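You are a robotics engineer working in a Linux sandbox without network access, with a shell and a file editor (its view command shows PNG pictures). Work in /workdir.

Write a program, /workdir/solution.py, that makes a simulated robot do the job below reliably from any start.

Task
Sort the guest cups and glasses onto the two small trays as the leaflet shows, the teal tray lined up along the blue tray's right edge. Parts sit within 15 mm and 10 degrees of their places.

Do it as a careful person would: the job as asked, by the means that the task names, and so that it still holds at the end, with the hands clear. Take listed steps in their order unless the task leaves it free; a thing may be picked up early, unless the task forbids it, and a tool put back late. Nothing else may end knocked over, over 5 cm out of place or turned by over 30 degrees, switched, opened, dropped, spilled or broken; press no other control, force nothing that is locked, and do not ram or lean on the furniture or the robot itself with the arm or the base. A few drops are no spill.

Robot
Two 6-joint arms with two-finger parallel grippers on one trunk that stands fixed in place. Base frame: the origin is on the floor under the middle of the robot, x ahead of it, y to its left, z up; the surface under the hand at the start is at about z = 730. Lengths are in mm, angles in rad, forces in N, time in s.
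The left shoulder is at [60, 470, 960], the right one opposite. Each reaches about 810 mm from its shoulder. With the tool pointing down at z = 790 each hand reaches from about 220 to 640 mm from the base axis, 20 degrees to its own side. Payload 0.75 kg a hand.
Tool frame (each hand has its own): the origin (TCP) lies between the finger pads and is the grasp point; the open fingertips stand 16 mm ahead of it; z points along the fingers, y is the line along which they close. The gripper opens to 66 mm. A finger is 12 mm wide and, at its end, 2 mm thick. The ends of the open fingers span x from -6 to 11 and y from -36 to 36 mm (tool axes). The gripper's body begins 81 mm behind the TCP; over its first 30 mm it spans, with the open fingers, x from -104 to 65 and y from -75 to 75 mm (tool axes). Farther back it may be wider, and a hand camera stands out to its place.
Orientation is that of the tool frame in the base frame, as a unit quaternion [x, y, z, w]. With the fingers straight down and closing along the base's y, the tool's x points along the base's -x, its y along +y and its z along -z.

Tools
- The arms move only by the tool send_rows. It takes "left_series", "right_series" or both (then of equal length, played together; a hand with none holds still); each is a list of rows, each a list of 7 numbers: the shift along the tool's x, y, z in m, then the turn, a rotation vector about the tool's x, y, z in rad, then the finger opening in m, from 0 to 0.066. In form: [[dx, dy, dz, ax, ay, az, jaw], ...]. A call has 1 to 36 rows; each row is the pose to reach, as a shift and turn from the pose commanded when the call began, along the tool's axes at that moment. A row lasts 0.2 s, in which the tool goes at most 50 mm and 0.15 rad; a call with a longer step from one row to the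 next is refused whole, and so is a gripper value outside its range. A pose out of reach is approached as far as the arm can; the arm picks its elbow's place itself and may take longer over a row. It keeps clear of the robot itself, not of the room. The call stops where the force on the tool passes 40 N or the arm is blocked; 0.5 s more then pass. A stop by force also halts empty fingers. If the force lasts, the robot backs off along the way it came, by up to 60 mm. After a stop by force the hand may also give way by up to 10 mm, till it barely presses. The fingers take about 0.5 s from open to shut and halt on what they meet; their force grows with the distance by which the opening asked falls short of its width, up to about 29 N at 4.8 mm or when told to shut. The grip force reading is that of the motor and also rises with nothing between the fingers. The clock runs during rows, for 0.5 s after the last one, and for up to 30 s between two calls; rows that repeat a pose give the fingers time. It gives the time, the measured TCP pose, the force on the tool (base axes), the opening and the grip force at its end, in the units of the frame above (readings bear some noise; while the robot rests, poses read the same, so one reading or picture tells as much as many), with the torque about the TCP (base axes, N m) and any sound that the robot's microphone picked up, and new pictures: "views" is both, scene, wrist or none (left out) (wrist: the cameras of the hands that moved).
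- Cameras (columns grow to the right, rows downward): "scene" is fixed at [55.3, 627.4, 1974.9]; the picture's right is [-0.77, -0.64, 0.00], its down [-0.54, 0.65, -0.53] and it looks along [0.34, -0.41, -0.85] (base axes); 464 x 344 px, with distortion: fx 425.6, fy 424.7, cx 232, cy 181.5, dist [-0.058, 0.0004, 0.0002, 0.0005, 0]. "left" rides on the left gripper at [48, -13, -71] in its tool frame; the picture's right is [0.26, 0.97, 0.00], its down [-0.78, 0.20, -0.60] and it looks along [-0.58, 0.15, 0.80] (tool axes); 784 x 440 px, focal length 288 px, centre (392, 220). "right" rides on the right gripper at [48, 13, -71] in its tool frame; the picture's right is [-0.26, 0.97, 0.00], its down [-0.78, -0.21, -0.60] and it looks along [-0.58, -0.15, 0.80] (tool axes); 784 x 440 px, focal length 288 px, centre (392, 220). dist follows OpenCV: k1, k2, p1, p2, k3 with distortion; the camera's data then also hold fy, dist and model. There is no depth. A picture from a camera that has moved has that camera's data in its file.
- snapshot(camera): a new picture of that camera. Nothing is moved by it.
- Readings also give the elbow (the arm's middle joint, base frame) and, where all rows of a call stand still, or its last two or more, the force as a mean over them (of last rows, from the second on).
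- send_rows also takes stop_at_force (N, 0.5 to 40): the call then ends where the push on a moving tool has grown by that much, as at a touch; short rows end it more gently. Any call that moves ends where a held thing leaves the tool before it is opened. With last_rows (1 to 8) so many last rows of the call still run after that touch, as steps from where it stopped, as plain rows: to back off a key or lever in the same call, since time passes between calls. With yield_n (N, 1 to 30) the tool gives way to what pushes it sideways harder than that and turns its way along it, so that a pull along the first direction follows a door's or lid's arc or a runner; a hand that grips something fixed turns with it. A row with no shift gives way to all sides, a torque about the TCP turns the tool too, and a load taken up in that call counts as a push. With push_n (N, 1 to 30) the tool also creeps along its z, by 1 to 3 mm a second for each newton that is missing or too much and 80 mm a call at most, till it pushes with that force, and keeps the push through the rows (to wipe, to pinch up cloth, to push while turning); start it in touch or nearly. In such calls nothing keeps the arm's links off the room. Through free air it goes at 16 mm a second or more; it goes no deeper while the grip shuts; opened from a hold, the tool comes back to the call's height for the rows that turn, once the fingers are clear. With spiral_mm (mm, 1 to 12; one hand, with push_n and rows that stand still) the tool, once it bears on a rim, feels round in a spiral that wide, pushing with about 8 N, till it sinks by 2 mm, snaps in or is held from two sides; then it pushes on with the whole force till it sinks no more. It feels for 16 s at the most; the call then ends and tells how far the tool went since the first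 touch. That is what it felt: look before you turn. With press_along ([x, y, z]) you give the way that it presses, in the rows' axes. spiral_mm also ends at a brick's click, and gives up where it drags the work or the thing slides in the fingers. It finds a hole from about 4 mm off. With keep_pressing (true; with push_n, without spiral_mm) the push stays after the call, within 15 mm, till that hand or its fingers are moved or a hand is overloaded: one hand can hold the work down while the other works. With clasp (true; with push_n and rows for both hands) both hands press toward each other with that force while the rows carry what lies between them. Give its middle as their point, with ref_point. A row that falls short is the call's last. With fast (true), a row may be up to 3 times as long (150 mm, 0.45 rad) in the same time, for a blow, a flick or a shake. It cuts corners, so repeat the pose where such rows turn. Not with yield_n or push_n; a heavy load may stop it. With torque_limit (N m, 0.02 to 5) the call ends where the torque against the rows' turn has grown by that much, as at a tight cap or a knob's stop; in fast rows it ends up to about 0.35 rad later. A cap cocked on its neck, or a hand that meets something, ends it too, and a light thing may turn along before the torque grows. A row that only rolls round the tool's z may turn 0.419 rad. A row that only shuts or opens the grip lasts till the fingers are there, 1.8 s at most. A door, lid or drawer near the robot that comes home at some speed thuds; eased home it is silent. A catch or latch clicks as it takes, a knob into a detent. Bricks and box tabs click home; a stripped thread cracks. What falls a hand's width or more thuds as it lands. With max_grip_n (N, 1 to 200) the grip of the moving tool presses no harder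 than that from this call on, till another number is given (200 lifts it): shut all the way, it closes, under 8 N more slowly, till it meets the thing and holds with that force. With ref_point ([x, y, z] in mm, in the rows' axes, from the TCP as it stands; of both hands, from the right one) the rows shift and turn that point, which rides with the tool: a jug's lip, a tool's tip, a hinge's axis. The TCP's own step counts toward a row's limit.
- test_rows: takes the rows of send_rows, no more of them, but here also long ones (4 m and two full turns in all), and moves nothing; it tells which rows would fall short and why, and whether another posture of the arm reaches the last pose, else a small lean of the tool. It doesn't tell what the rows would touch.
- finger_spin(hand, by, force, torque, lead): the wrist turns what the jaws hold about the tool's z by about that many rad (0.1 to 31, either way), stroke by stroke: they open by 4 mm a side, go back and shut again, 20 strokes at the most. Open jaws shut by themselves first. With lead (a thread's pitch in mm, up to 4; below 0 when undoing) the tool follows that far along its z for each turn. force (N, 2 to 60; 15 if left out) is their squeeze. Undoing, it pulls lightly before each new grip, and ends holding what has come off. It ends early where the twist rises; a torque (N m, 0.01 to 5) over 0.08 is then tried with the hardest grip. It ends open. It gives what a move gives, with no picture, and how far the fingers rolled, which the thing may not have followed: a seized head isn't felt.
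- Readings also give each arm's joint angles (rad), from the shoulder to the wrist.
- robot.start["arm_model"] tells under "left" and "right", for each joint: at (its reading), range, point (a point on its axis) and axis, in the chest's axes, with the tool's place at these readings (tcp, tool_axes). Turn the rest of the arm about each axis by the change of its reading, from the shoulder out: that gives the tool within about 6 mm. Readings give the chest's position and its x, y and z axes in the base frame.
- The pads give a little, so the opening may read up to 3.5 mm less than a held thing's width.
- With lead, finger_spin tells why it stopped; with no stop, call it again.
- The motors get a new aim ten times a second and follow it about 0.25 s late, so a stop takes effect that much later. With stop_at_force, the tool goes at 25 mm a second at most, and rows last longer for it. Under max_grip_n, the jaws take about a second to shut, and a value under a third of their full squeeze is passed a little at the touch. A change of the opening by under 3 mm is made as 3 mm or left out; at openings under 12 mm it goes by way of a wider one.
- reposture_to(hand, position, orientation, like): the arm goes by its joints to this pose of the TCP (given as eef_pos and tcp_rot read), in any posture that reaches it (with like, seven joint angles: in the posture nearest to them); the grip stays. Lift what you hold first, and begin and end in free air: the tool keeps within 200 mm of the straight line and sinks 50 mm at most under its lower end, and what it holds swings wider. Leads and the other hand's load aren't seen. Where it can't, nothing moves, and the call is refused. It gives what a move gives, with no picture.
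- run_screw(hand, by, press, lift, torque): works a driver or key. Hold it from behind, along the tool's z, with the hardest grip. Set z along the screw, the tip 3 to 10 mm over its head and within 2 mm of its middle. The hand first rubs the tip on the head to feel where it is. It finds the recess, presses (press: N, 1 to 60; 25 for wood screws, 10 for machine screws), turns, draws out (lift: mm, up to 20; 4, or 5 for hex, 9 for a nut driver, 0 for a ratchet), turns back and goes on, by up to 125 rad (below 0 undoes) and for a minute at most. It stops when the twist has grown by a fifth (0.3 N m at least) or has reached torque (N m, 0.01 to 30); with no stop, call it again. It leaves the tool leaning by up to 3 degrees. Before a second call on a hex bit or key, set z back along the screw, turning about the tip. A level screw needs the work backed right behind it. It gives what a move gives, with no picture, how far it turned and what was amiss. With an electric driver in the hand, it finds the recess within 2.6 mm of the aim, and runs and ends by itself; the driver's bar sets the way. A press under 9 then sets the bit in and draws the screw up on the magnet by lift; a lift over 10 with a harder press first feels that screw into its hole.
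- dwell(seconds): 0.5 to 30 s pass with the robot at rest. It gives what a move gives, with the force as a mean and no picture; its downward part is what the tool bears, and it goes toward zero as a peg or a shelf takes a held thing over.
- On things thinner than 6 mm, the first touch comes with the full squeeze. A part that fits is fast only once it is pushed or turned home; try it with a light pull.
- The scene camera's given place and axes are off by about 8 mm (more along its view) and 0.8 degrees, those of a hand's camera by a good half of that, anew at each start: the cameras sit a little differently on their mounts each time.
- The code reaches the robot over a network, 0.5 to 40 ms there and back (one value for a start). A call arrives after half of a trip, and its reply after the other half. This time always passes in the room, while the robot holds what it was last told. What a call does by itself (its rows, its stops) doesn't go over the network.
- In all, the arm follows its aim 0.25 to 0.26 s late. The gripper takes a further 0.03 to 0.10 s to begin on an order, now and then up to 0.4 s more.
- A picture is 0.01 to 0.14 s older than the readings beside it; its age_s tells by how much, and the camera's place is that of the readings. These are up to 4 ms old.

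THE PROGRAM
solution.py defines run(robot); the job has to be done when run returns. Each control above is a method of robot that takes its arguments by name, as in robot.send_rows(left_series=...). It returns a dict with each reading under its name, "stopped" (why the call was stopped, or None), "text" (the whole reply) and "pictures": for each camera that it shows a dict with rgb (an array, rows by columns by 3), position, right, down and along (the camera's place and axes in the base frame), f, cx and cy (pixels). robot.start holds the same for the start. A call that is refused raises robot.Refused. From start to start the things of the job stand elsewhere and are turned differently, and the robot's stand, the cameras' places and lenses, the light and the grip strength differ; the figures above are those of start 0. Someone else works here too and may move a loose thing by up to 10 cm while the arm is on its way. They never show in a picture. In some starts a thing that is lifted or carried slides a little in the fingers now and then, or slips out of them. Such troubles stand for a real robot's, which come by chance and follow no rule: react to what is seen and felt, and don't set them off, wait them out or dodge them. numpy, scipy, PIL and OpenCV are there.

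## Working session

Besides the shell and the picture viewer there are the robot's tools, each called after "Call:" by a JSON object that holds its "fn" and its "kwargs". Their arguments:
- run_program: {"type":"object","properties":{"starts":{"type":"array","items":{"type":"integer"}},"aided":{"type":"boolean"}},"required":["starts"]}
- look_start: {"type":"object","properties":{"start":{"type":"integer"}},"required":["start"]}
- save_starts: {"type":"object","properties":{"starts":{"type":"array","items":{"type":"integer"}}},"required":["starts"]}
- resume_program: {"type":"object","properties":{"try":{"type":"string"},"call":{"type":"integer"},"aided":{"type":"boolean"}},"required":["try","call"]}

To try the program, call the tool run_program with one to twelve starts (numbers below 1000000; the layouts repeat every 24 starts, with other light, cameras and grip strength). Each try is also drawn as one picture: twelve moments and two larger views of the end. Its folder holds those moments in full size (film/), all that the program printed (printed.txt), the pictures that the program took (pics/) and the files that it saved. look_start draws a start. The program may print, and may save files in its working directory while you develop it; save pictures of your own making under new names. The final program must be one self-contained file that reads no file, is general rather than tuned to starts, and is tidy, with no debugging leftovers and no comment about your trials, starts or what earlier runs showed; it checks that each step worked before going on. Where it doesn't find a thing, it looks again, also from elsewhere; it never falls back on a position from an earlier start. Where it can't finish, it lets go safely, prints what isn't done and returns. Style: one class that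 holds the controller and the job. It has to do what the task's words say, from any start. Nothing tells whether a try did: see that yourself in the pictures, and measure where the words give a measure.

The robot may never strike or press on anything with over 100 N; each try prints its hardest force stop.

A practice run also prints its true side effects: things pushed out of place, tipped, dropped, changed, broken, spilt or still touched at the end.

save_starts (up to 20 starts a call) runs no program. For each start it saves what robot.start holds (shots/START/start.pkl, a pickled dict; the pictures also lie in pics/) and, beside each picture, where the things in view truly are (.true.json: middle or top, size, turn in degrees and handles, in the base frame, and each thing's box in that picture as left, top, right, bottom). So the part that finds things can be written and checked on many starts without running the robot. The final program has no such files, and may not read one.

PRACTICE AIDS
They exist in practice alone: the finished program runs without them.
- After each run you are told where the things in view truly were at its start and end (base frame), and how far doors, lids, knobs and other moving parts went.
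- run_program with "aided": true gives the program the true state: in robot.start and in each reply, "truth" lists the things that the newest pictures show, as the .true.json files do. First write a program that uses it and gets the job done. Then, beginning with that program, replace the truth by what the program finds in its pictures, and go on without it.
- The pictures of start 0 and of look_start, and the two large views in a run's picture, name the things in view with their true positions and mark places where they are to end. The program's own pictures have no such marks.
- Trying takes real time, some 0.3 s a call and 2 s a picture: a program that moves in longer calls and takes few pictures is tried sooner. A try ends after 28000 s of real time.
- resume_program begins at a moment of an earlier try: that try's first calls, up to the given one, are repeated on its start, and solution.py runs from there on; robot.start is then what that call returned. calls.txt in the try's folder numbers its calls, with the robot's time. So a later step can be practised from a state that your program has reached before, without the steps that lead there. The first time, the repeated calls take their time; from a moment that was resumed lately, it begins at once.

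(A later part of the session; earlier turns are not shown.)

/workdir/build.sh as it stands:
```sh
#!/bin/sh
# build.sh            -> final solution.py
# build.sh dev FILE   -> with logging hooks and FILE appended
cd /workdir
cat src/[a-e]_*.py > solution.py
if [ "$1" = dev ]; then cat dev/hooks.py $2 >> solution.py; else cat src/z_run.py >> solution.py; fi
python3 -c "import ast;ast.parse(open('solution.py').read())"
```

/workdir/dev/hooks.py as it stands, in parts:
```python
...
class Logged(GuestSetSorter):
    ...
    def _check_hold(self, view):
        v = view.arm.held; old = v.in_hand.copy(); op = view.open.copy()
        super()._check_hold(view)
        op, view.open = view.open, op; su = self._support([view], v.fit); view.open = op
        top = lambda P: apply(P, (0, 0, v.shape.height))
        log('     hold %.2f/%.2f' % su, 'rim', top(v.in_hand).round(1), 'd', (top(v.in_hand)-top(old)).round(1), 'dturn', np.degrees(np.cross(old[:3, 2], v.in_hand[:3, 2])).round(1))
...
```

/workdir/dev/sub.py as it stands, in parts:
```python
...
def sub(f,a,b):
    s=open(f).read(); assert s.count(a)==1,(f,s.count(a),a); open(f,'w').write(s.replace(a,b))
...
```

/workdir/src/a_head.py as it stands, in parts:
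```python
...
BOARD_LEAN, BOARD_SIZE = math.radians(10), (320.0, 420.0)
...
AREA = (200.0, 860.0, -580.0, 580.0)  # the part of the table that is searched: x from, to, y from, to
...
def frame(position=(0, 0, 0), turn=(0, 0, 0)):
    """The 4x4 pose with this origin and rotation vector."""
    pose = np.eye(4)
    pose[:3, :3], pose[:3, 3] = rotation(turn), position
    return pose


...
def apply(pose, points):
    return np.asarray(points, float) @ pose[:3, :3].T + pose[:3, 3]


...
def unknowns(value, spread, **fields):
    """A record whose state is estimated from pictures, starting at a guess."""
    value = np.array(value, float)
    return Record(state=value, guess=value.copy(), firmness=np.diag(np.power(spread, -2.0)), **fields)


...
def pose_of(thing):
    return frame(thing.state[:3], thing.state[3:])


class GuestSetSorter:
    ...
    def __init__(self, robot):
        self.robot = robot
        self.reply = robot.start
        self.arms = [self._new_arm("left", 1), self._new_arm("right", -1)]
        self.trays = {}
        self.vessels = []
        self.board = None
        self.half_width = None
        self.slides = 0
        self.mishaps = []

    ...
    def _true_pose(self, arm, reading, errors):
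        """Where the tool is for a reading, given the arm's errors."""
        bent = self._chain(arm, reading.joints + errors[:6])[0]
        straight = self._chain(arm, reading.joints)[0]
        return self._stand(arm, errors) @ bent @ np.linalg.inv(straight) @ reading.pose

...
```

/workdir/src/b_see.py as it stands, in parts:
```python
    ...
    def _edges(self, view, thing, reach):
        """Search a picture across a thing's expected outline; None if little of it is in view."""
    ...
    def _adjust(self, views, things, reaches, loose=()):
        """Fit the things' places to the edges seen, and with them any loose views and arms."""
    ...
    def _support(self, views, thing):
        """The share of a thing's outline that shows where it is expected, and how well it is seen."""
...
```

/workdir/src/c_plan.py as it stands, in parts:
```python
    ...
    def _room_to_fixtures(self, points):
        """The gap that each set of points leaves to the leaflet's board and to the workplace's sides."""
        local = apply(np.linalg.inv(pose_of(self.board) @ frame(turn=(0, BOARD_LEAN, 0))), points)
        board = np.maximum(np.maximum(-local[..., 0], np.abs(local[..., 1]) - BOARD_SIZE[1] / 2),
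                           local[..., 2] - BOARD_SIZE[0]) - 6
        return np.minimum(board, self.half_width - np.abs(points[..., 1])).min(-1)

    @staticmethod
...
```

```bash
cd /workdir && cat src/e_job.py src/z_run.py; cat dev/hooks.py
```

```text
    # ---------------------------------------------------------------- keeping track

    def _survey(self):
        """Look over the whole table, and again from elsewhere if a vessel is not accounted for."""
        known, old_trays, views = self.vessels, self.trays, []
        for arm in self.arms:
            arm.jaw, arm.offset = OPEN, np.zeros(3)
        for shift in ((0, 0, 0, 0, 0), (-35, 30, 15, 20, 6)):
            views += self._tour(np.add(SURVEY, shift))
            for arm in self.arms:
                if arm.white is None:
                    self._calibrate_camera(arm, [view for view in views if view.arm is arm])
            self.vessels = []
            self.trays = {name: self._find_tray(views, name) for name in TRAY_HUES}
            trays = list(self.trays.values())
            self._adjust(views, trays, (45, 30, 16, 8, 4, 3), views + self.arms)
            expected = [self._expect(vessel, old_trays) for vessel in known]
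            self._find_vessels(views, expected)
            self._name_colours(views, expected)
            trays_found = min(self._support(views, tray)[0] for tray in trays) > LEAST_SUPPORT
            if trays_found and len(self.vessels) == len(PLAN):
                break
        if not trays_found:
            self.vessels, self.trays = known, old_trays
            raise LookupError("the two trays were not found")
        if self.board is None:
            self.board = self._find_board(views)
            self._adjust(views, [self.board], (20, 10, 5, 3))
            self.half_width = max(abs(thing.state[1]) for thing in trays + self.vessels) + 90
        for thing in trays + self.vessels:
            self._remember(thing, thing.state[:3], thing.state[5], 1.0)

    def _expect(self, vessel, old_trays):
        """A new record of a known vessel, moved along with any tray that it stood on."""
        spot = vessel.state[:3]
        for name, tray in old_trays.items():
            if self._outside(pose_of(tray), vessel.state[:3]) < 0:
                spot = apply(pose_of(self.trays[name]) @ np.linalg.inv(pose_of(tray)), vessel.state[:3])
        return self._new_vessel(vessel.kind, spot, vessel.colour)

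    @staticmethod
    def _remember(thing, position, yaw, spread):
        """Take this as a thing's place from now on, known to within the spread."""
        vars(thing).update(vars(standing(position, yaw, spread, spread / 200 if thing.kind == "tray" else 1e-5)))

    def _observe(self, views, needed, reaches=(10, 5, 3)):
        """Bring the known places in line with new pictures.

        Raises LookupError if a thing does not show where it was; for the needed ones a doubt is enough."""
        things = [thing for thing in [*self.trays.values(), *self.vessels]
                  if not any(thing is arm.held for arm in self.arms) and self._support(views, thing)[1] > 0.1]
        self._adjust(views, things, reaches, views)
        for thing in things:
            support, seen = self._support(views, thing)
            if (LEAST_SUPPORT - support) * min(seen, 1) > (0.03 if any(thing is other for other in needed) else 0.1):
                raise LookupError(f"the {thing.colour} {NAMES[thing.kind]} is not where it was")

    def _look(self, arm, goals, needed, step=FAST):
        """Move and look: at what the hand holds, at the things around, and so at where the hand is."""
        self._move(arm, *goals, step=step, views="wrist")
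        view = self._new_view(arm)
        if arm.held:
            self._check_hold(view)
        self._observe([view], needed)
        arm.offset = view.state[:3] + np.cross(view.state[3:], self._tool(arm)[:3, 3] - view.pose[:3, 3])

    def _check_hold(self, view):
        """Measure how far the held vessel has slid down in the fingers, and hide it in the view."""
        vessel, shape = view.arm.held, view.arm.held.shape
        pose = self._true_pose(view.arm, view.reading, view.arm.state) @ vessel.in_hand
        fits = []
        for slid in range(-3, 25, 3):
            spread = np.multiply((1, 1, 2, 0.015, 0.015, 1e-3), 1 + abs(slid) / 15)
            fit = unknowns((*apply(pose, (0, 0, -slid)), *np.cross((0, 0, 1), pose[:3, 2])), spread,
                           kind=vessel.kind, shape=shape)
            self._adjust([view], [fit], (6, 3))
            edges = self._edges(view, fit, 3)
            fits.append(((edges.hits / edges.count if edges else 0) - 0.1 * bool(slid) - abs(slid) / 150, fit))
        score, fit = max(fits, key=lambda pair: pair[0])
        vessel.fit = fit; fit.score = score
        if score > 0.38:
            vessel.in_hand = vessel.in_hand @ frame((0, 0, (np.linalg.inv(pose) @ pose_of(fit))[2, 3]))
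        self._hide(view, [apply(vessel.in_hand, np.vstack([ring(shape.foot + 2, -2, 16),
                                                           ring(shape.radius + 2, shape.height + 2, 16)]))])

    # ---------------------------------------------------------------- the vessels

    def _take_turn(self, arm):
        for other in self.arms:
            if other is not arm:
                self._rest(other)

    def _pick(self, arm, vessel, azimuth, tilt):
        """Take a vessel by its rim and lift it a little. Returns whether the hold is fit to carry it."""
        def above(height):
            return nudged(grip_pose(vessel, azimuth, tilt), (0, 0, height))

        arm.jaw = vessel.shape.opening
        self._look(arm, self._way_to(arm, approach(vessel, azimuth, tilt)[0]), [vessel])
        self._look(arm, [approach(vessel, azimuth, tilt)[1], above(HOVER)], [vessel], step=15)
        self._settle(arm, above(HOVER))
        self._move(arm, above(0), step=SLOW)
        self._settle(arm, above(0), (3.5, 2.5, 3.5))
        width = self._grip(arm, 0, max_grip_n=GRIP_FORCE)
        if not -10 < width - 2 * vessel.shape.radius < 2:
            raise LookupError(f"the fingers did not close on the {vessel.colour} {NAMES[vessel.kind]}")
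        vessel.taken_at = self._tool(arm)
        vessel.in_hand = np.linalg.inv(vessel.taken_at) @ pose_of(vessel)
        vessel.in_hand[1, 3] = 0
        arm.held = vessel
        self._look(arm, [nudged(vessel.taken_at, (0, 0, 25))], [], step=SLOW)
        return vessel.state[2] - (vessel.taken_at @ vessel.in_hand)[2, 3] < LONGEST_SLIDE

    def _put(self, arm, site, azimuth, tilt):
        """Set the held vessel down on a site, and see that it stands there."""
        vessel = arm.held

        def above(height):
            """The tool's pose with the vessel upright, this high over the site."""
            pose = tool_pose((0, 0, 0), azimuth, tilt)
            pose = nudged(pose, 0, np.cross((pose @ vessel.in_hand)[:3, 2], (0, 0, 1)))
            spot = self._site(site.tray, site.spot, vessel.kind).state
            return nudged(pose, spot + (0, 0, height) - (pose @ vessel.in_hand)[:3, 3])

        needed = [site.tray] if site.tray else []
        self._look(arm, self._way_to(arm, above(10))[:-1], needed, step=20)
        self._look(arm, [above(10)], needed, step=12)
        self._settle(arm, above(10), (3.5, 3.0, 3.5))
        self._move(arm, above(-1), step=4, free=False)
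        foot = (self._tool(arm) @ vessel.in_hand)[:3, 3]
        self._grip(arm, vessel.shape.opening)
        arm.held = None
        self._remember(vessel, (*foot[:2], site.state[2]), 0, 2.0)
        self._move(arm, nudged(self._tool(arm), (0, 0, HOVER)), step=SLOW)
        self._look(arm, approach(vessel, azimuth, tilt)[::-1], [vessel])
        self._remember(vessel, vessel.state[:3], 0, 1.0)

    def _transfer(self, vessel, sites):
        """Take a vessel to the handiest of these sites, or set it back if it slides as it is lifted.

        Returns False if there is no room for that."""
        way = self._best_transfer(vessel, sites)
        if not way:
            return False
        self._take_turn(way.arm)
        try:
            if self._pick(way.arm, vessel, way.take, way.tilt):
                self._put(way.arm, way.site, way.put, way.tilt)
            else:
                self._put(way.arm, self._site(None, vessel.state[:3], vessel.kind), way.take, way.tilt)
        except RuntimeError:
            self.mishaps.append((vessel.state[:2], way.tilt))
            raise
        return True

    def _table_sites(self, vessel, keep_clear=()):
        return [self._site(None, spot, vessel.kind) for spot in self._free_spots(keep_clear)[:60:6]]

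    def _make_room(self, vessel, place):
        """Set aside a neighbour that keeps the hand from a vessel or from its place."""
        sites = self._table_sites(vessel)
        end, sites = (place, [place]) if self._best_transfer(vessel, sites) else (vessel, sites)
        for other in sorted(self.vessels, key=lambda other: math.dist(other.state[:2], end.state[:2]))[:7]:
            if (other is not vessel and self._best_transfer(vessel, sites, without=other)
                    and self._transfer(other, self._table_sites(other))):
                return True
        return False

    # ---------------------------------------------------------------- the trays

    def _tray_goal(self):
        return pose_of(self.trays["blue"]) @ frame((0, -TRAY_PITCH, 0))

    def _tray_misfit(self):
        """How far the teal tray's worst corner is from its place."""
        corners = rounded_box(TRAY_SIZE, TRAY_CORNER, 0)
        return np.linalg.norm(apply(pose_of(self.trays["teal"]), corners) - apply(self._tray_goal(), corners), axis=1).max()

    def _tray_path(self):
        """Poses that take the teal tray to its place without brushing the blue one."""
        start, goal = pose_of(self.trays["teal"]), self._tray_goal()
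        outline = rounded_box(TRAY_SIZE, TRAY_CORNER, 0)
        for aside in (0, 10, 20, 35, 50, 70):
            via = goal @ frame((0, -aside, 0))
            path = [start, *self._between(start, via, 5, 0.02), *self._between(via, goal, 5, 0.02)]
            gaps = [self._outside(pose_of(self.trays["blue"]), apply(pose, outline)).min() for pose in path]
            if min(gaps) > min(gaps[0], gaps[-1]) - 1.5:
                break
        return path

    @staticmethod
    def _pinches():
        """The tool's poses, in a tray's frame, with the fingers round one of its walls; the handiest first."""
        ahead, aside = np.divide(TRAY_SIZE, 2) - 5.5
        steps = (0, -30, 30, -60, 60, -80, 80)
        walls = [[(-ahead, along, math.pi / 2) for along in steps], [(ahead, along, math.pi / 2) for along in steps],
                 [(along, -aside, 0) for along in steps], [(along, aside, 0) for along in steps]]
        return [tool_pose((x, y, TRAY_FLOOR + 19), azimuth, 0) for wall in walls for x, y, azimuth in wall]

    def _best_slide(self, arm, aboard):
        """The pinch with most room that takes the teal tray farthest, and the vessel that it passes closest."""
        hand, path, slides = self._hand_points(PINCH_OPENING), np.array(self._tray_path()), []
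        for pinch in self._pinches():
            poses = path @ pinch
            points = np.array([apply(pose, hand) for pose in poses])
            tips = points[:, points[0, :, 2] < TABLE_Z + TRAY_LIP + 5]
            free = (self._in_reach(arm, poses) & self._in_reach(arm, frame((0, 0, 130)) @ poses)
                    & (self._outside(pose_of(self.trays["blue"]), tips).min(1) > 2) & (self._room_to_fixtures(points) > 5))
            length = np.argmin([*free, False])
            if length >= min(len(path), 10):
                gaps = [self._room_to(vessel, points[0]) if any(vessel is other for other in aboard) else
                        min(self._room_to(vessel, points[:length]).min(),
                            *(self._outside(pose, vessel.state[:3]) - vessel.shape.radius for pose in path[:length]))
                        for vessel in self.vessels]
                slides.append(Record(pinch=pinch, path=path[:length], gap=min(gaps), nearest=self.vessels[np.argmin(gaps)]))
        if not slides:
            raise RuntimeError("the teal tray is out of reach")
        return max(slides, key=lambda slide: (min(slide.gap, 7), len(slide.path)))

    def _line_up(self):
        """Pinch a wall of the teal tray and slide it toward its place, or first clear its way."""
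        arm, teal = self.arms[1], self.trays["teal"]
        aboard = [vessel for vessel in self.vessels if self._outside(pose_of(teal), vessel.state[:3]) < 0]
        slide = self._best_slide(arm, aboard)
        if slide.gap < 5:
            path = self._tray_path()
            sites = self._table_sites(slide.nearest, path + [pose @ frame((-50, 0, 0)) for pose in path])
            if not self._transfer(slide.nearest, sites):
                raise RuntimeError(f"the {slide.nearest.colour} {NAMES[slide.nearest.kind]} is in the teal tray's way")
            return
        self._take_turn(arm)
        arm.jaw, pinch = PINCH_OPENING, slide.pinch
        self._look(arm, self._way_to(arm, nudged(pose_of(teal) @ pinch, (0, 0, 130))), [teal])
        self._look(arm, [nudged(pose_of(teal) @ pinch, (0, 0, 35))], [teal], step=15)
        self._move(arm, pose_of(teal) @ pinch, step=SLOW)
        self._settle(arm, pose_of(teal) @ pinch, (4.0, 3.0, 1.5))
        if not 5 < self._grip(arm, 0, max_grip_n=200) < 18:
            raise LookupError("the fingers did not close on the teal tray's wall")
        pinch = pinch @ frame((np.linalg.inv(pose_of(teal) @ pinch) @ self._tool(arm))[:3, 3] * (1, 0, 1))
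        self._move(arm, *slide.path[1:] @ pinch, step=SLOW, free=False)
        self._settle(arm, slide.path[-1] @ pinch, (1.5, 1.5, 3.0))
        self._grip(arm, PINCH_OPENING)
        self._move(arm, nudged(self._tool(arm), (0, 0, 130)), step=12)
        moved = slide.path[-1] @ np.linalg.inv(pose_of(teal))
        for thing in [teal, *aboard]:
            self._remember(thing, apply(moved, thing.state[:3]), thing.state[5] + rotation_vector(moved)[2], 8.0)
        arm.jaw = OPEN
        self._observe(self._tour(TRAY_STATIONS), self.trays.values(), (20, 10, 5, 3))
        for thing in [teal, *aboard]:
            self._remember(thing, thing.state[:3], thing.state[5], 1.0)

    # ---------------------------------------------------------------- the job

    def _let_go(self, arm):
        """Put back what the fingers still hold, and take the hand clear."""
        vessel, pinching = arm.held, arm.jaw < PINCH_OPENING and not arm.held
        with contextlib.suppress(RuntimeError):
            if vessel and self._reading(arm).width > 20:
                home = nudged(vessel.taken_at, vessel.state[:3] - (vessel.taken_at @ vessel.in_hand)[:3, 3])
                self._move(arm, *self._way_to(arm, nudged(home, (0, 0, 10))), step=15)
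                self._move(arm, home, step=4, free=False)
        arm.held = None
        with contextlib.suppress(RuntimeError):
            if arm.jaw < PINCH_OPENING:
                self._grip(arm, PINCH_OPENING if pinching and self._reading(arm).width < 20 else OPEN)
            if self._tool(arm)[2, 3] < TABLE_Z + 140:
                self._move(arm, nudged(self._tool(arm), (0, 0, TABLE_Z + 150 - self._tool(arm)[2, 3])), step=12)
                self._anchor(arm)
            self._rest(arm)

    def _next_step(self):
        """Do the next thing that the job needs. Returns False when there is none."""
        loaded = any(place.vessel and place.tray.colour == "teal" for place in self._places())
        if self._tray_misfit() > (12 if loaded or self.slides > 3 else 8):
            self.slides += 1
            self._line_up()
            return True
        steps = self._order()
        for vessel, place, stopover in steps:
            if self._transfer(vessel, [self._site(None, stopover.spot, vessel.kind) if stopover else place]):
                return True
        return any(self._make_room(vessel, place) for vessel, place, _ in steps)

    def _report(self):
        """Print what, by the last look, is not done."""
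        if not self.trays:
            print("Not done: the trays were not found, and nothing was sorted.")
            return
        undone = [f"no {place.colour} {NAMES[place.kind]} stands at ({place.spot[0]}, {place.spot[1]}) "
                  f"on the {place.tray.colour} tray" for place in self._places(JOB_TOLERANCE) if not place.vessel]
        if self._tray_misfit() > JOB_TOLERANCE:
            undone.append("the teal tray is not lined up with the blue one")
        print("Not done: " + "; ".join(undone) + "." if undone else "Done: all stands as the leaflet shows.")

    def sort(self):
        """Survey and work in turns, until a survey leaves nothing to do."""
        for arm in self.arms:
            self._anchor(arm)
        for _ in range(ROUNDS):
            try:
                self._survey()
                steps = 0
                while steps < 2 * len(PLAN) and self._next_step():
                    steps += 1
                if not steps:
                    break
            except (LookupError, RuntimeError) as trouble:
                print(f"Looking again: {trouble}")
            finally:
                for arm in self.arms:
                    self._let_go(arm)
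        self._report()


def run(robot):
    GuestSetSorter(robot).sort()


import pickle, sys, time, traceback
np.set_printoptions(suppress=True, linewidth=200)
def log(*a):
    with open('out.txt', 'a') as f: print(*a, file=f)
def nm(t): return (t.colour or '?')[:4] + t.kind[0].upper() + ('y' if t.kind == 'tray' else '')
RESUME = None
class Recorder:
    def __init__(s, robot):
        s.r = robot; s.start = robot.start; s.Refused = robot.Refused; s.n = 0
        s.old = []
        if RESUME:
            with open('/workdir/runs/%s/log.pkl' % RESUME[0], 'rb') as f: s.old = [pickle.load(f) for _ in range(RESUME[1]+1)]
            s.start = s.old.pop(0)
        s.f = open('log.pkl', 'wb'); pickle.dump(dict(s.start), s.f)
    def __getattr__(s, name):
        def call(**kw):
            rep = s.old.pop(0) if s.old else getattr(s.r, name)(**kw); s.n += 1
            if name == 'send_rows': s.last = ' '.join(l for l in rep['text'].split('\n') if not l.startswith(('left_', 'right_', 't:', 'chest', 'left joints', 'right joints')))
            if 'sound' in rep['text'] or 'heard' in rep['text']: log('  #%d SOUND' % s.n, s.last[:300])
            pickle.dump(dict(rep, call=name, args=kw), s.f); s.f.flush()
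            return rep
        return call
class Logged(GuestSetSorter):
    def _play(self, routes, free=True, **kw):
        sag = [r.arm.lag.copy() for r in routes]; q0 = [self._reading(r.arm).joints for r in routes]
        try: super()._play(routes, free, **kw)
        except RuntimeError as e:
            log('  #%d STOP' % self.robot.n, e, '|', self.robot.last[:300]); raise
        with open('lag.txt', 'a') as f:
            for r, s, q in zip(routes, sag, q0):
                if free: print(self.robot.n, r.arm.side, int(bool(r.arm.held)), *np.r_[q, r.joints, self._reading(r.arm).joints, s, r.push].round(4), file=f)
    def _move(self, arm, *goals, **kw):
        super()._move(arm, *goals, **kw)
        T = self._tool(arm); g = goals[-1]
        log('  #%d t%.0f %s' % (self.robot.n, self.reply['t'], arm.name[0]), g[:3, 3].round().astype(int), 'err', (T[:3, 3]-g[:3, 3]).round(1), np.degrees(rotation_vector(T@np.linalg.inv(g))).round(1),
            'F', np.round(self.reply[arm.name+'_force']).astype(int), 'w', self._reading(arm).width)
    def _grip(self, arm, opening, **kw):
        self.before_grip = self._tool(arm); w = super()._grip(arm, opening, **kw)
        log('  #%d grip' % self.robot.n, opening, '->', w, self.reply[arm.name+'_grasp_force'], self._tool(arm)[:3, 3].round(1))
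        return w
    def _observe(self, views, needed, *a):
        things = [t for t in [*self.trays.values(), *self.vessels] if not any(t is arm.held for arm in self.arms)]; old = [t.state.copy() for t in things]
        try: super()._observe(views, needed, *a)
        finally:
            o = []
            for t, p in zip(things, old):
                su, se = self._support(views, t); d = np.linalg.norm(t.state[:2]-p[:2])
                if any(t is n for n in needed) or se > .25 and (su < .4 or d > 2.5): o.append('%s%s %.2f/%.2f d%.1f' % ('*'*any(t is n for n in needed), nm(t), su, se, d))
            log('     see', views[0].state[:3].round(1), np.degrees(views[0].state[3:]).round(1), ' '.join(o))
    def _check_hold(self, view):
        v = view.arm.held; old = v.in_hand.copy(); op = view.open.copy()
        super()._check_hold(view)
        op, view.open = view.open, op; su = self._support([view], v.fit); view.open = op
        top = lambda P: apply(P, (0, 0, v.shape.height))
        log('     hold %.2f/%.2f' % su, 'rim', top(v.in_hand).round(1), 'd', (top(v.in_hand)-top(old)).round(1), 'dturn', np.degrees(np.cross(old[:3, 2], v.in_hand[:3, 2])).round(1))
    def _survey(self):
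        t0 = time.process_time()
        try: super()._survey()
        finally:
            log('SURVEY #%d' % self.robot.n, len(self.vessels), '%.0fs' % (time.process_time()-t0), [(t.state[[0, 1, 5]]*[1, 1, 57.3]).round(1).tolist() for t in [*self.trays.values(), self.board] if t])
            log('   ', ' '.join('%s(%d,%d)%.2f' % (nm(v), *v.state[:2], getattr(v, 'rating', 0)) for v in self.vessels))
    def _pick(self, arm, v, az, tilt):
        log('PICK #%d' % self.robot.n, nm(v), v.state[:2].round(1), arm.name, 'az %.0f tilt %.0f' % (np.degrees(az), np.degrees(tilt))); ok = super()._pick(arm, v, az, tilt)
        if not ok: log('PRINT regrip')
        return ok
    def _put(self, arm, site, az, tilt):
        v = arm.held; log('PUT #%d' % self.robot.n, site.state[:2].round(1), 'az %.0f' % np.degrees(az)); super()._put(arm, site, az, tilt)
        log('PLACED', nm(v), (v.state[:2]-self._site(site.tray, site.spot, v.kind).state[:2]).round(1))
    def _line_up(self):
        log('TRAY #%d misfit %.1f' % (self.robot.n, self._tray_misfit())); super()._line_up(); P = np.linalg.inv(pose_of(self.trays['teal'])); H = P@getattr(self, 'before_grip', P); G = P@self._tray_goal(); log('TRAYDONE misfit %.1f' % self._tray_misfit(), 'hold', H[:3, 3].round(1), 'goal', G[:2, 3].round(1), np.degrees(G[1, 0]).round(1))
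    def _let_go(self, arm):
        if sys.exc_info()[1] is not None: log('TROUBLE', sys.exc_info()[1])
        super()._let_go(arm)
def run(robot):
    import builtins
    global print
    t0 = time.time()
    def print(*a, **k):
        if 'file' not in k: log('PRINT', *a)
        builtins.print(*a, **k)
    s = Logged(Recorder(robot))
    try: s.sort()
    except Exception: log(traceback.format_exc()); raise
    G = np.linalg.inv(s._tray_goal())@pose_of(s.trays['teal'])
    errs = [min([math.dist(v.state[:2], p.state[:2]) for v in s.vessels if s._suits(v, p)]+[999]) for p in s._places()]
    log('END real %.0f s, t %.0f, n %d' % (time.time()-t0, s.reply['t'], s.robot.n), 'tray', G[:2, 3].round(1), '%.1f' % np.degrees(G[1, 0]), 'errs', np.sort(errs)[::-1][:4].round(1))
def warm(robot, old):
    """dev: a sorter calibrated from an earlier log, going on live from robot.start"""
    global RESUME
    RESUME = (old, 11); r = Recorder(robot); s = Logged(r)
    for arm in s.arms: s._anchor(arm)
    s._survey(); s.reply = robot.start
    for arm in s.arms: arm.lag[:] = 0; s._anchor(arm)
    return s
```

```bash
cd /workdir && cat dev/sub.py && cat dev/ev.py && cat dev/rep.sh && cat dev/tools.py && ls dev && awk 'length>115 {print FILENAME": "FNR": "length}' src/*.py
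```

```text
A,B,C,D,E=['/workdir/src/'+x for x in ('a_head.py','b_see.py','c_plan.py','d_move.py','e_job.py')]
def sub(f,a,b):
    s=open(f).read(); assert s.count(a)==1,(f,s.count(a),a); open(f,'w').write(s.replace(a,b))
def block(f,a,b,new):
    s=open(f).read(); i=s.index(a); j=s.index(b,i+1) if b else len(s); open(f,'w').write(s[:i]+new+s[j:])
"""events of a batch: slides, looks again (with what the next survey found changed)"""
import re,glob,sys,numpy as np
num=lambda l:[float(x) for x in re.findall(r'-?\d+\.?\d*',l)]
for d in sorted(glob.glob('/workdir/runs/%s_*'%sys.argv[1])):
    o=[];n=0;L=open(d+'/out.txt').read().split('\n');phase=''
    for i,l in enumerate(L):
        m=re.match(r'PICK (#\d+) (\w+).*tilt (\S+)',l)
        if m: n+=1; who='%d:%s t%s'%(n,m[2],m[3]); k=0; phase='pick'
        if l.startswith('PUT'): phase='put'
        if l.startswith('TRAY '): who='tray'; phase=''
        m=re.match(r'\s+#(\d+)',l)
        if m: call=m[1]
        if l.strip().startswith('hold'):
            k+=1; x=num(l)
            if np.linalg.norm(x[5:8])>3.5: o.append('slide %s #%s look%d s%.2f %s'%(who,call,k,x[0],np.round(x[5:8:2]).astype(int).tolist()))
        if l.startswith('PLACED') and np.linalg.norm(num(l))>6: o.append('off %s %s'%(who,num(l)))
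        if l.startswith('PRINT') and 'Done' not in l:
            see=[x for x in L[max(i-4,0):i] if ' see ' in x]
            o.append('[#%s %s %s: %s | %s]'%(call,who,phase,l.replace('PRINT ','').replace('Looking again: ','').replace(' is not where it was','?')[:60],see[-1].split('] ')[-1][:90] if see and 'not where' in l else ''))
        if l.startswith('END'): o.append('END '+l.split('tray')[1])
    print(d.split('/')[-1],'\n    '.join(o))
#!/bin/sh
# rep.sh NNN : compact report of a batch
cd /workdir
for d in runs/$1_*; do echo "== $d"; grep -E "^SURVEY|^TRAYDONE|^PRINT|STOP|SOUND|^END|Traceback|Error" $d/out.txt | sed -E 's/^(SURVEY #[0-9]+ [0-9]+ [0-9]+s).*/\1/' | cut -c1-230 | tr '\n' ';'; echo
python3 - $d <<'P'
import sys,re,numpy as np
for l in open(sys.argv[1]+'/out.txt'):
    m=re.match(r'PICK (#\d+ \w+).*tilt (\S+)',l)
    if m: who=m[1]+' t'+m[2]
    if l.strip().startswith('hold'):
        n=[float(x) for x in re.findall(r'-?\d+\.?\d*',l)]
        if np.linalg.norm(n[5:8])>4: print('   slide',who,n[:2],n[5:])
    if l.startswith('PLACED'):
        n=[float(x) for x in re.findall(r'-?\d+\.?\d*',l)]
        if np.linalg.norm(n)>6: print('   off',who,n)
P
done
import pickle, json, cv2, math, numpy as np
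from scipy.spatial.transform import Rotation as Rot
DIM={'guest cup':(28,72),'tall guest glass':(23.5,100),'dimpled guest glass':(26.5,56)}
def truth(start):
    T={}
    for c in ('scene','left','right'):
        for t in json.load(open(f'/workdir/shots/{start%24}/pics/000_{c}.true.json'))['things']:
            T[(t['name'],tuple(t['centre']))]=t
    return list(T.values())
def campose(p): return np.array(p['position'],float), np.column_stack([p['right'],p['down'],p['along']])
def proj(p,P,pose=None):
    c,R=pose or campose(p)
    q=(np.asarray(P,float)-c)@R
    z=np.maximum(q[...,2],1e-3); x=q[...,0]/z; y=q[...,1]/z
    if 'dist' in p:
        k1,k2,p1,p2,k3=p['dist']; r2=x*x+y*y; g=1+k1*r2+k2*r2*r2+k3*r2**3
        x,y=x*g+2*p1*x*y+p2*(r2+2*x*x), y*g+p1*(r2+2*y*y)+2*p2*x*y
    return np.stack([p['f']*x+p['cx'],p.get('fy',p['f'])*y+p['cy']],-1),q[...,2]
def circle(x,y,z,r,n=48):
    a=np.arange(n)*2*np.pi/n
    return np.stack([x+r*np.cos(a),y+r*np.sin(a),np.full(n,z)],1)
def rrect(L,W,r,n=6,m=12):
    pts=[]
    cs=[(L/2-r,W/2-r),(-L/2+r,W/2-r),(-L/2+r,-W/2+r),(L/2-r,-W/2+r)]
    for k,(cx,cy) in enumerate(cs):
        a=np.linspace(k*np.pi/2,(k+1)*np.pi/2,n)
        arc=np.stack([cx+r*np.cos(a),cy+r*np.sin(a)],1); pts+=list(arc)
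        nx=np.array(cs[(k+1)%4])+r*np.array([np.cos(a[-1]),np.sin(a[-1])])
        pts+=list(arc[-1]+(nx-arc[-1])*np.linspace(0,1,m+2)[1:-1,None])
    return np.array(pts)
def tray_pts(x,y,yaw,z=748,L=255,W=235,r=22):
    q=rrect(L,W,r); c,s=math.cos(yaw),math.sin(yaw)
    return np.stack([x+c*q[:,0]-s*q[:,1],y+s*q[:,0]+c*q[:,1],np.full(len(q),z)],1)
def draw(im,p,P,pose=None,col=(255,0,255),sc=1):
    uv,z=proj(p,P,pose)
    for a,zz in zip(uv,z):
        if zz>10 and abs(a).max()<3000: cv2.circle(im,(int(round(((a[0]+.5)*sc-.5)*16)),int(round(((a[1]+.5)*sc-.5)*16))),12,col,-1,cv2.LINE_AA,4)
def overlay(p,T,pose=None,sc=1):
    im=np.ascontiguousarray(cv2.resize(p['rgb'][...,::-1],None,fx=sc,fy=sc,interpolation=cv2.INTER_CUBIC))
    for t in T:
        x,y,z=t['centre']
        if 'tray' in t['name']: draw(im,p,tray_pts(x,y,math.radians(t['yaw']+90)),pose,sc=sc)
        else: r,h=DIM[t['name']]; draw(im,p,circle(x,y,z+h/2,r,24),pose,sc=sc)
    return im
def grid(ims,n):
    ims=list(ims)
    while len(ims)%n: ims.append(np.zeros_like(ims[0]))
    return np.vstack([np.hstack(ims[i:i+n]) for i in range(0,len(ims),n)])
def replies(run):
    out=[]
    with open(f'/workdir/runs/{run}/log.pkl','rb') as f:
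        while True:
            try: out.append(pickle.load(f))
            except EOFError: return out
def sheet(run,ids,n=2,sc=1.0,name='v/a.png'):
    L=replies(run) if isinstance(run,str) else run; ims=[]
    for i in ids:
        for k,p in (L[i].get('pictures') or {}).items():
            if k=='scene': continue
            im=np.ascontiguousarray(cv2.resize(p['rgb'][...,::-1],None,fx=sc,fy=sc,interpolation=cv2.INTER_AREA)); cv2.putText(im,f'{i}{k[0]}',(5,20),0,.7,(0,0,255),2); ims.append(im)
    cv2.imwrite('/workdir/'+name,grid(ims,n))
base.py
e1.py
e2.py
e3.py
ev.py
f1.py
fit0.py
g1.py
h1.py
h2.py
h3.py
h4.py
h5.py
h6.py
h7.py
h8.py
hooks.py
k2.py
k3.py
kin0.py
l1.py
l2.py
l3.py
lag.py
lag2.py
p1.py
p2.py
rep.sh
s1.py
s2.py
s3.py
s4.py
s5.py
s6.py
s7.py
sub.py
t1.py
t2.py
tools.py
v1.py
x1.py
x2.py
x3.py
x4.py
src/b_see.py: 11: 135
src/b_see.py: 342: 117
src/b_see.py: 366: 119
src/c_plan.py: 101: 119
src/c_plan.py: 111: 119
src/c_plan.py: 121: 124
src/c_plan.py: 153: 118
src/d_move.py: 13: 121
src/d_move.py: 16: 120
src/d_move.py: 48: 116
src/e_job.py: 56: 117
src/e_job.py: 178: 124
src/e_job.py: 197: 117
src/e_job.py: 209: 123
src/e_job.py: 214: 117
src/e_job.py: 216: 124
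src/e_job.py: 230: 119
```

```bash
cd /workdir && python3 - <<'P'
import sys; sys.path.insert(0,'dev')
from sub import *
sub(A,"        self.half_width = None\n","        self.half_width = AREA[3]\n")
sub(C,'''        local = apply(np.linalg.inv(pose_of(self.board) @ frame(turn=(0, BOARD_LEAN, 0))), points)
        board = np.maximum(np.maximum(-local[..., 0], np.abs(local[..., 1]) - BOARD_SIZE[1] / 2),
                           local[..., 2] - BOARD_SIZE[0]) - 6
        return np.minimum(board, self.half_width - np.abs(points[..., 1])).min(-1)
''','''        gaps = self.half_width - np.abs(points[..., 1])
        if self.board:
            local = apply(np.linalg.inv(pose_of(self.board) @ frame(turn=(0, BOARD_LEAN, 0))), points)
            outside = [-local[..., 0], np.abs(local[..., 1]) - BOARD_SIZE[1] / 2, local[..., 2] - BOARD_SIZE[0]]
            gaps = np.minimum(gaps, np.max(outside, axis=0) - 6)
        return gaps.min(-1)
''')
sub(E,"        vessel.fit = fit; fit.score = score\n","")
sub('dev/hooks.py',"""        v = view.arm.held; old = v.in_hand.copy(); op = view.open.copy()
        super()._check_hold(view)
        op, view.open = view.open, op; su = self._support([view], v.fit); view.open = op
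""","""        v = view.arm.held; old = v.in_hand.copy(); op = view.open.copy()
        super()._check_hold(view)
        P = self._true_pose(view.arm, view.reading, view.arm.state) @ v.in_hand
        f = unknowns((*P[:3, 3], *np.cross((0, 0, 1), P[:3, 2])), (1, 1, 1, .015, .015, 1e-3), kind=v.kind, shape=v.shape)
        op, view.open = view.open, op; self._adjust([view], [f], (6, 3)); e = self._edges(view, f, 3); su = (e.hits/e.count, e.share) if e else (0, 0); view.open = op
""")
P
./build.sh dev
```

```text
(no output)
```

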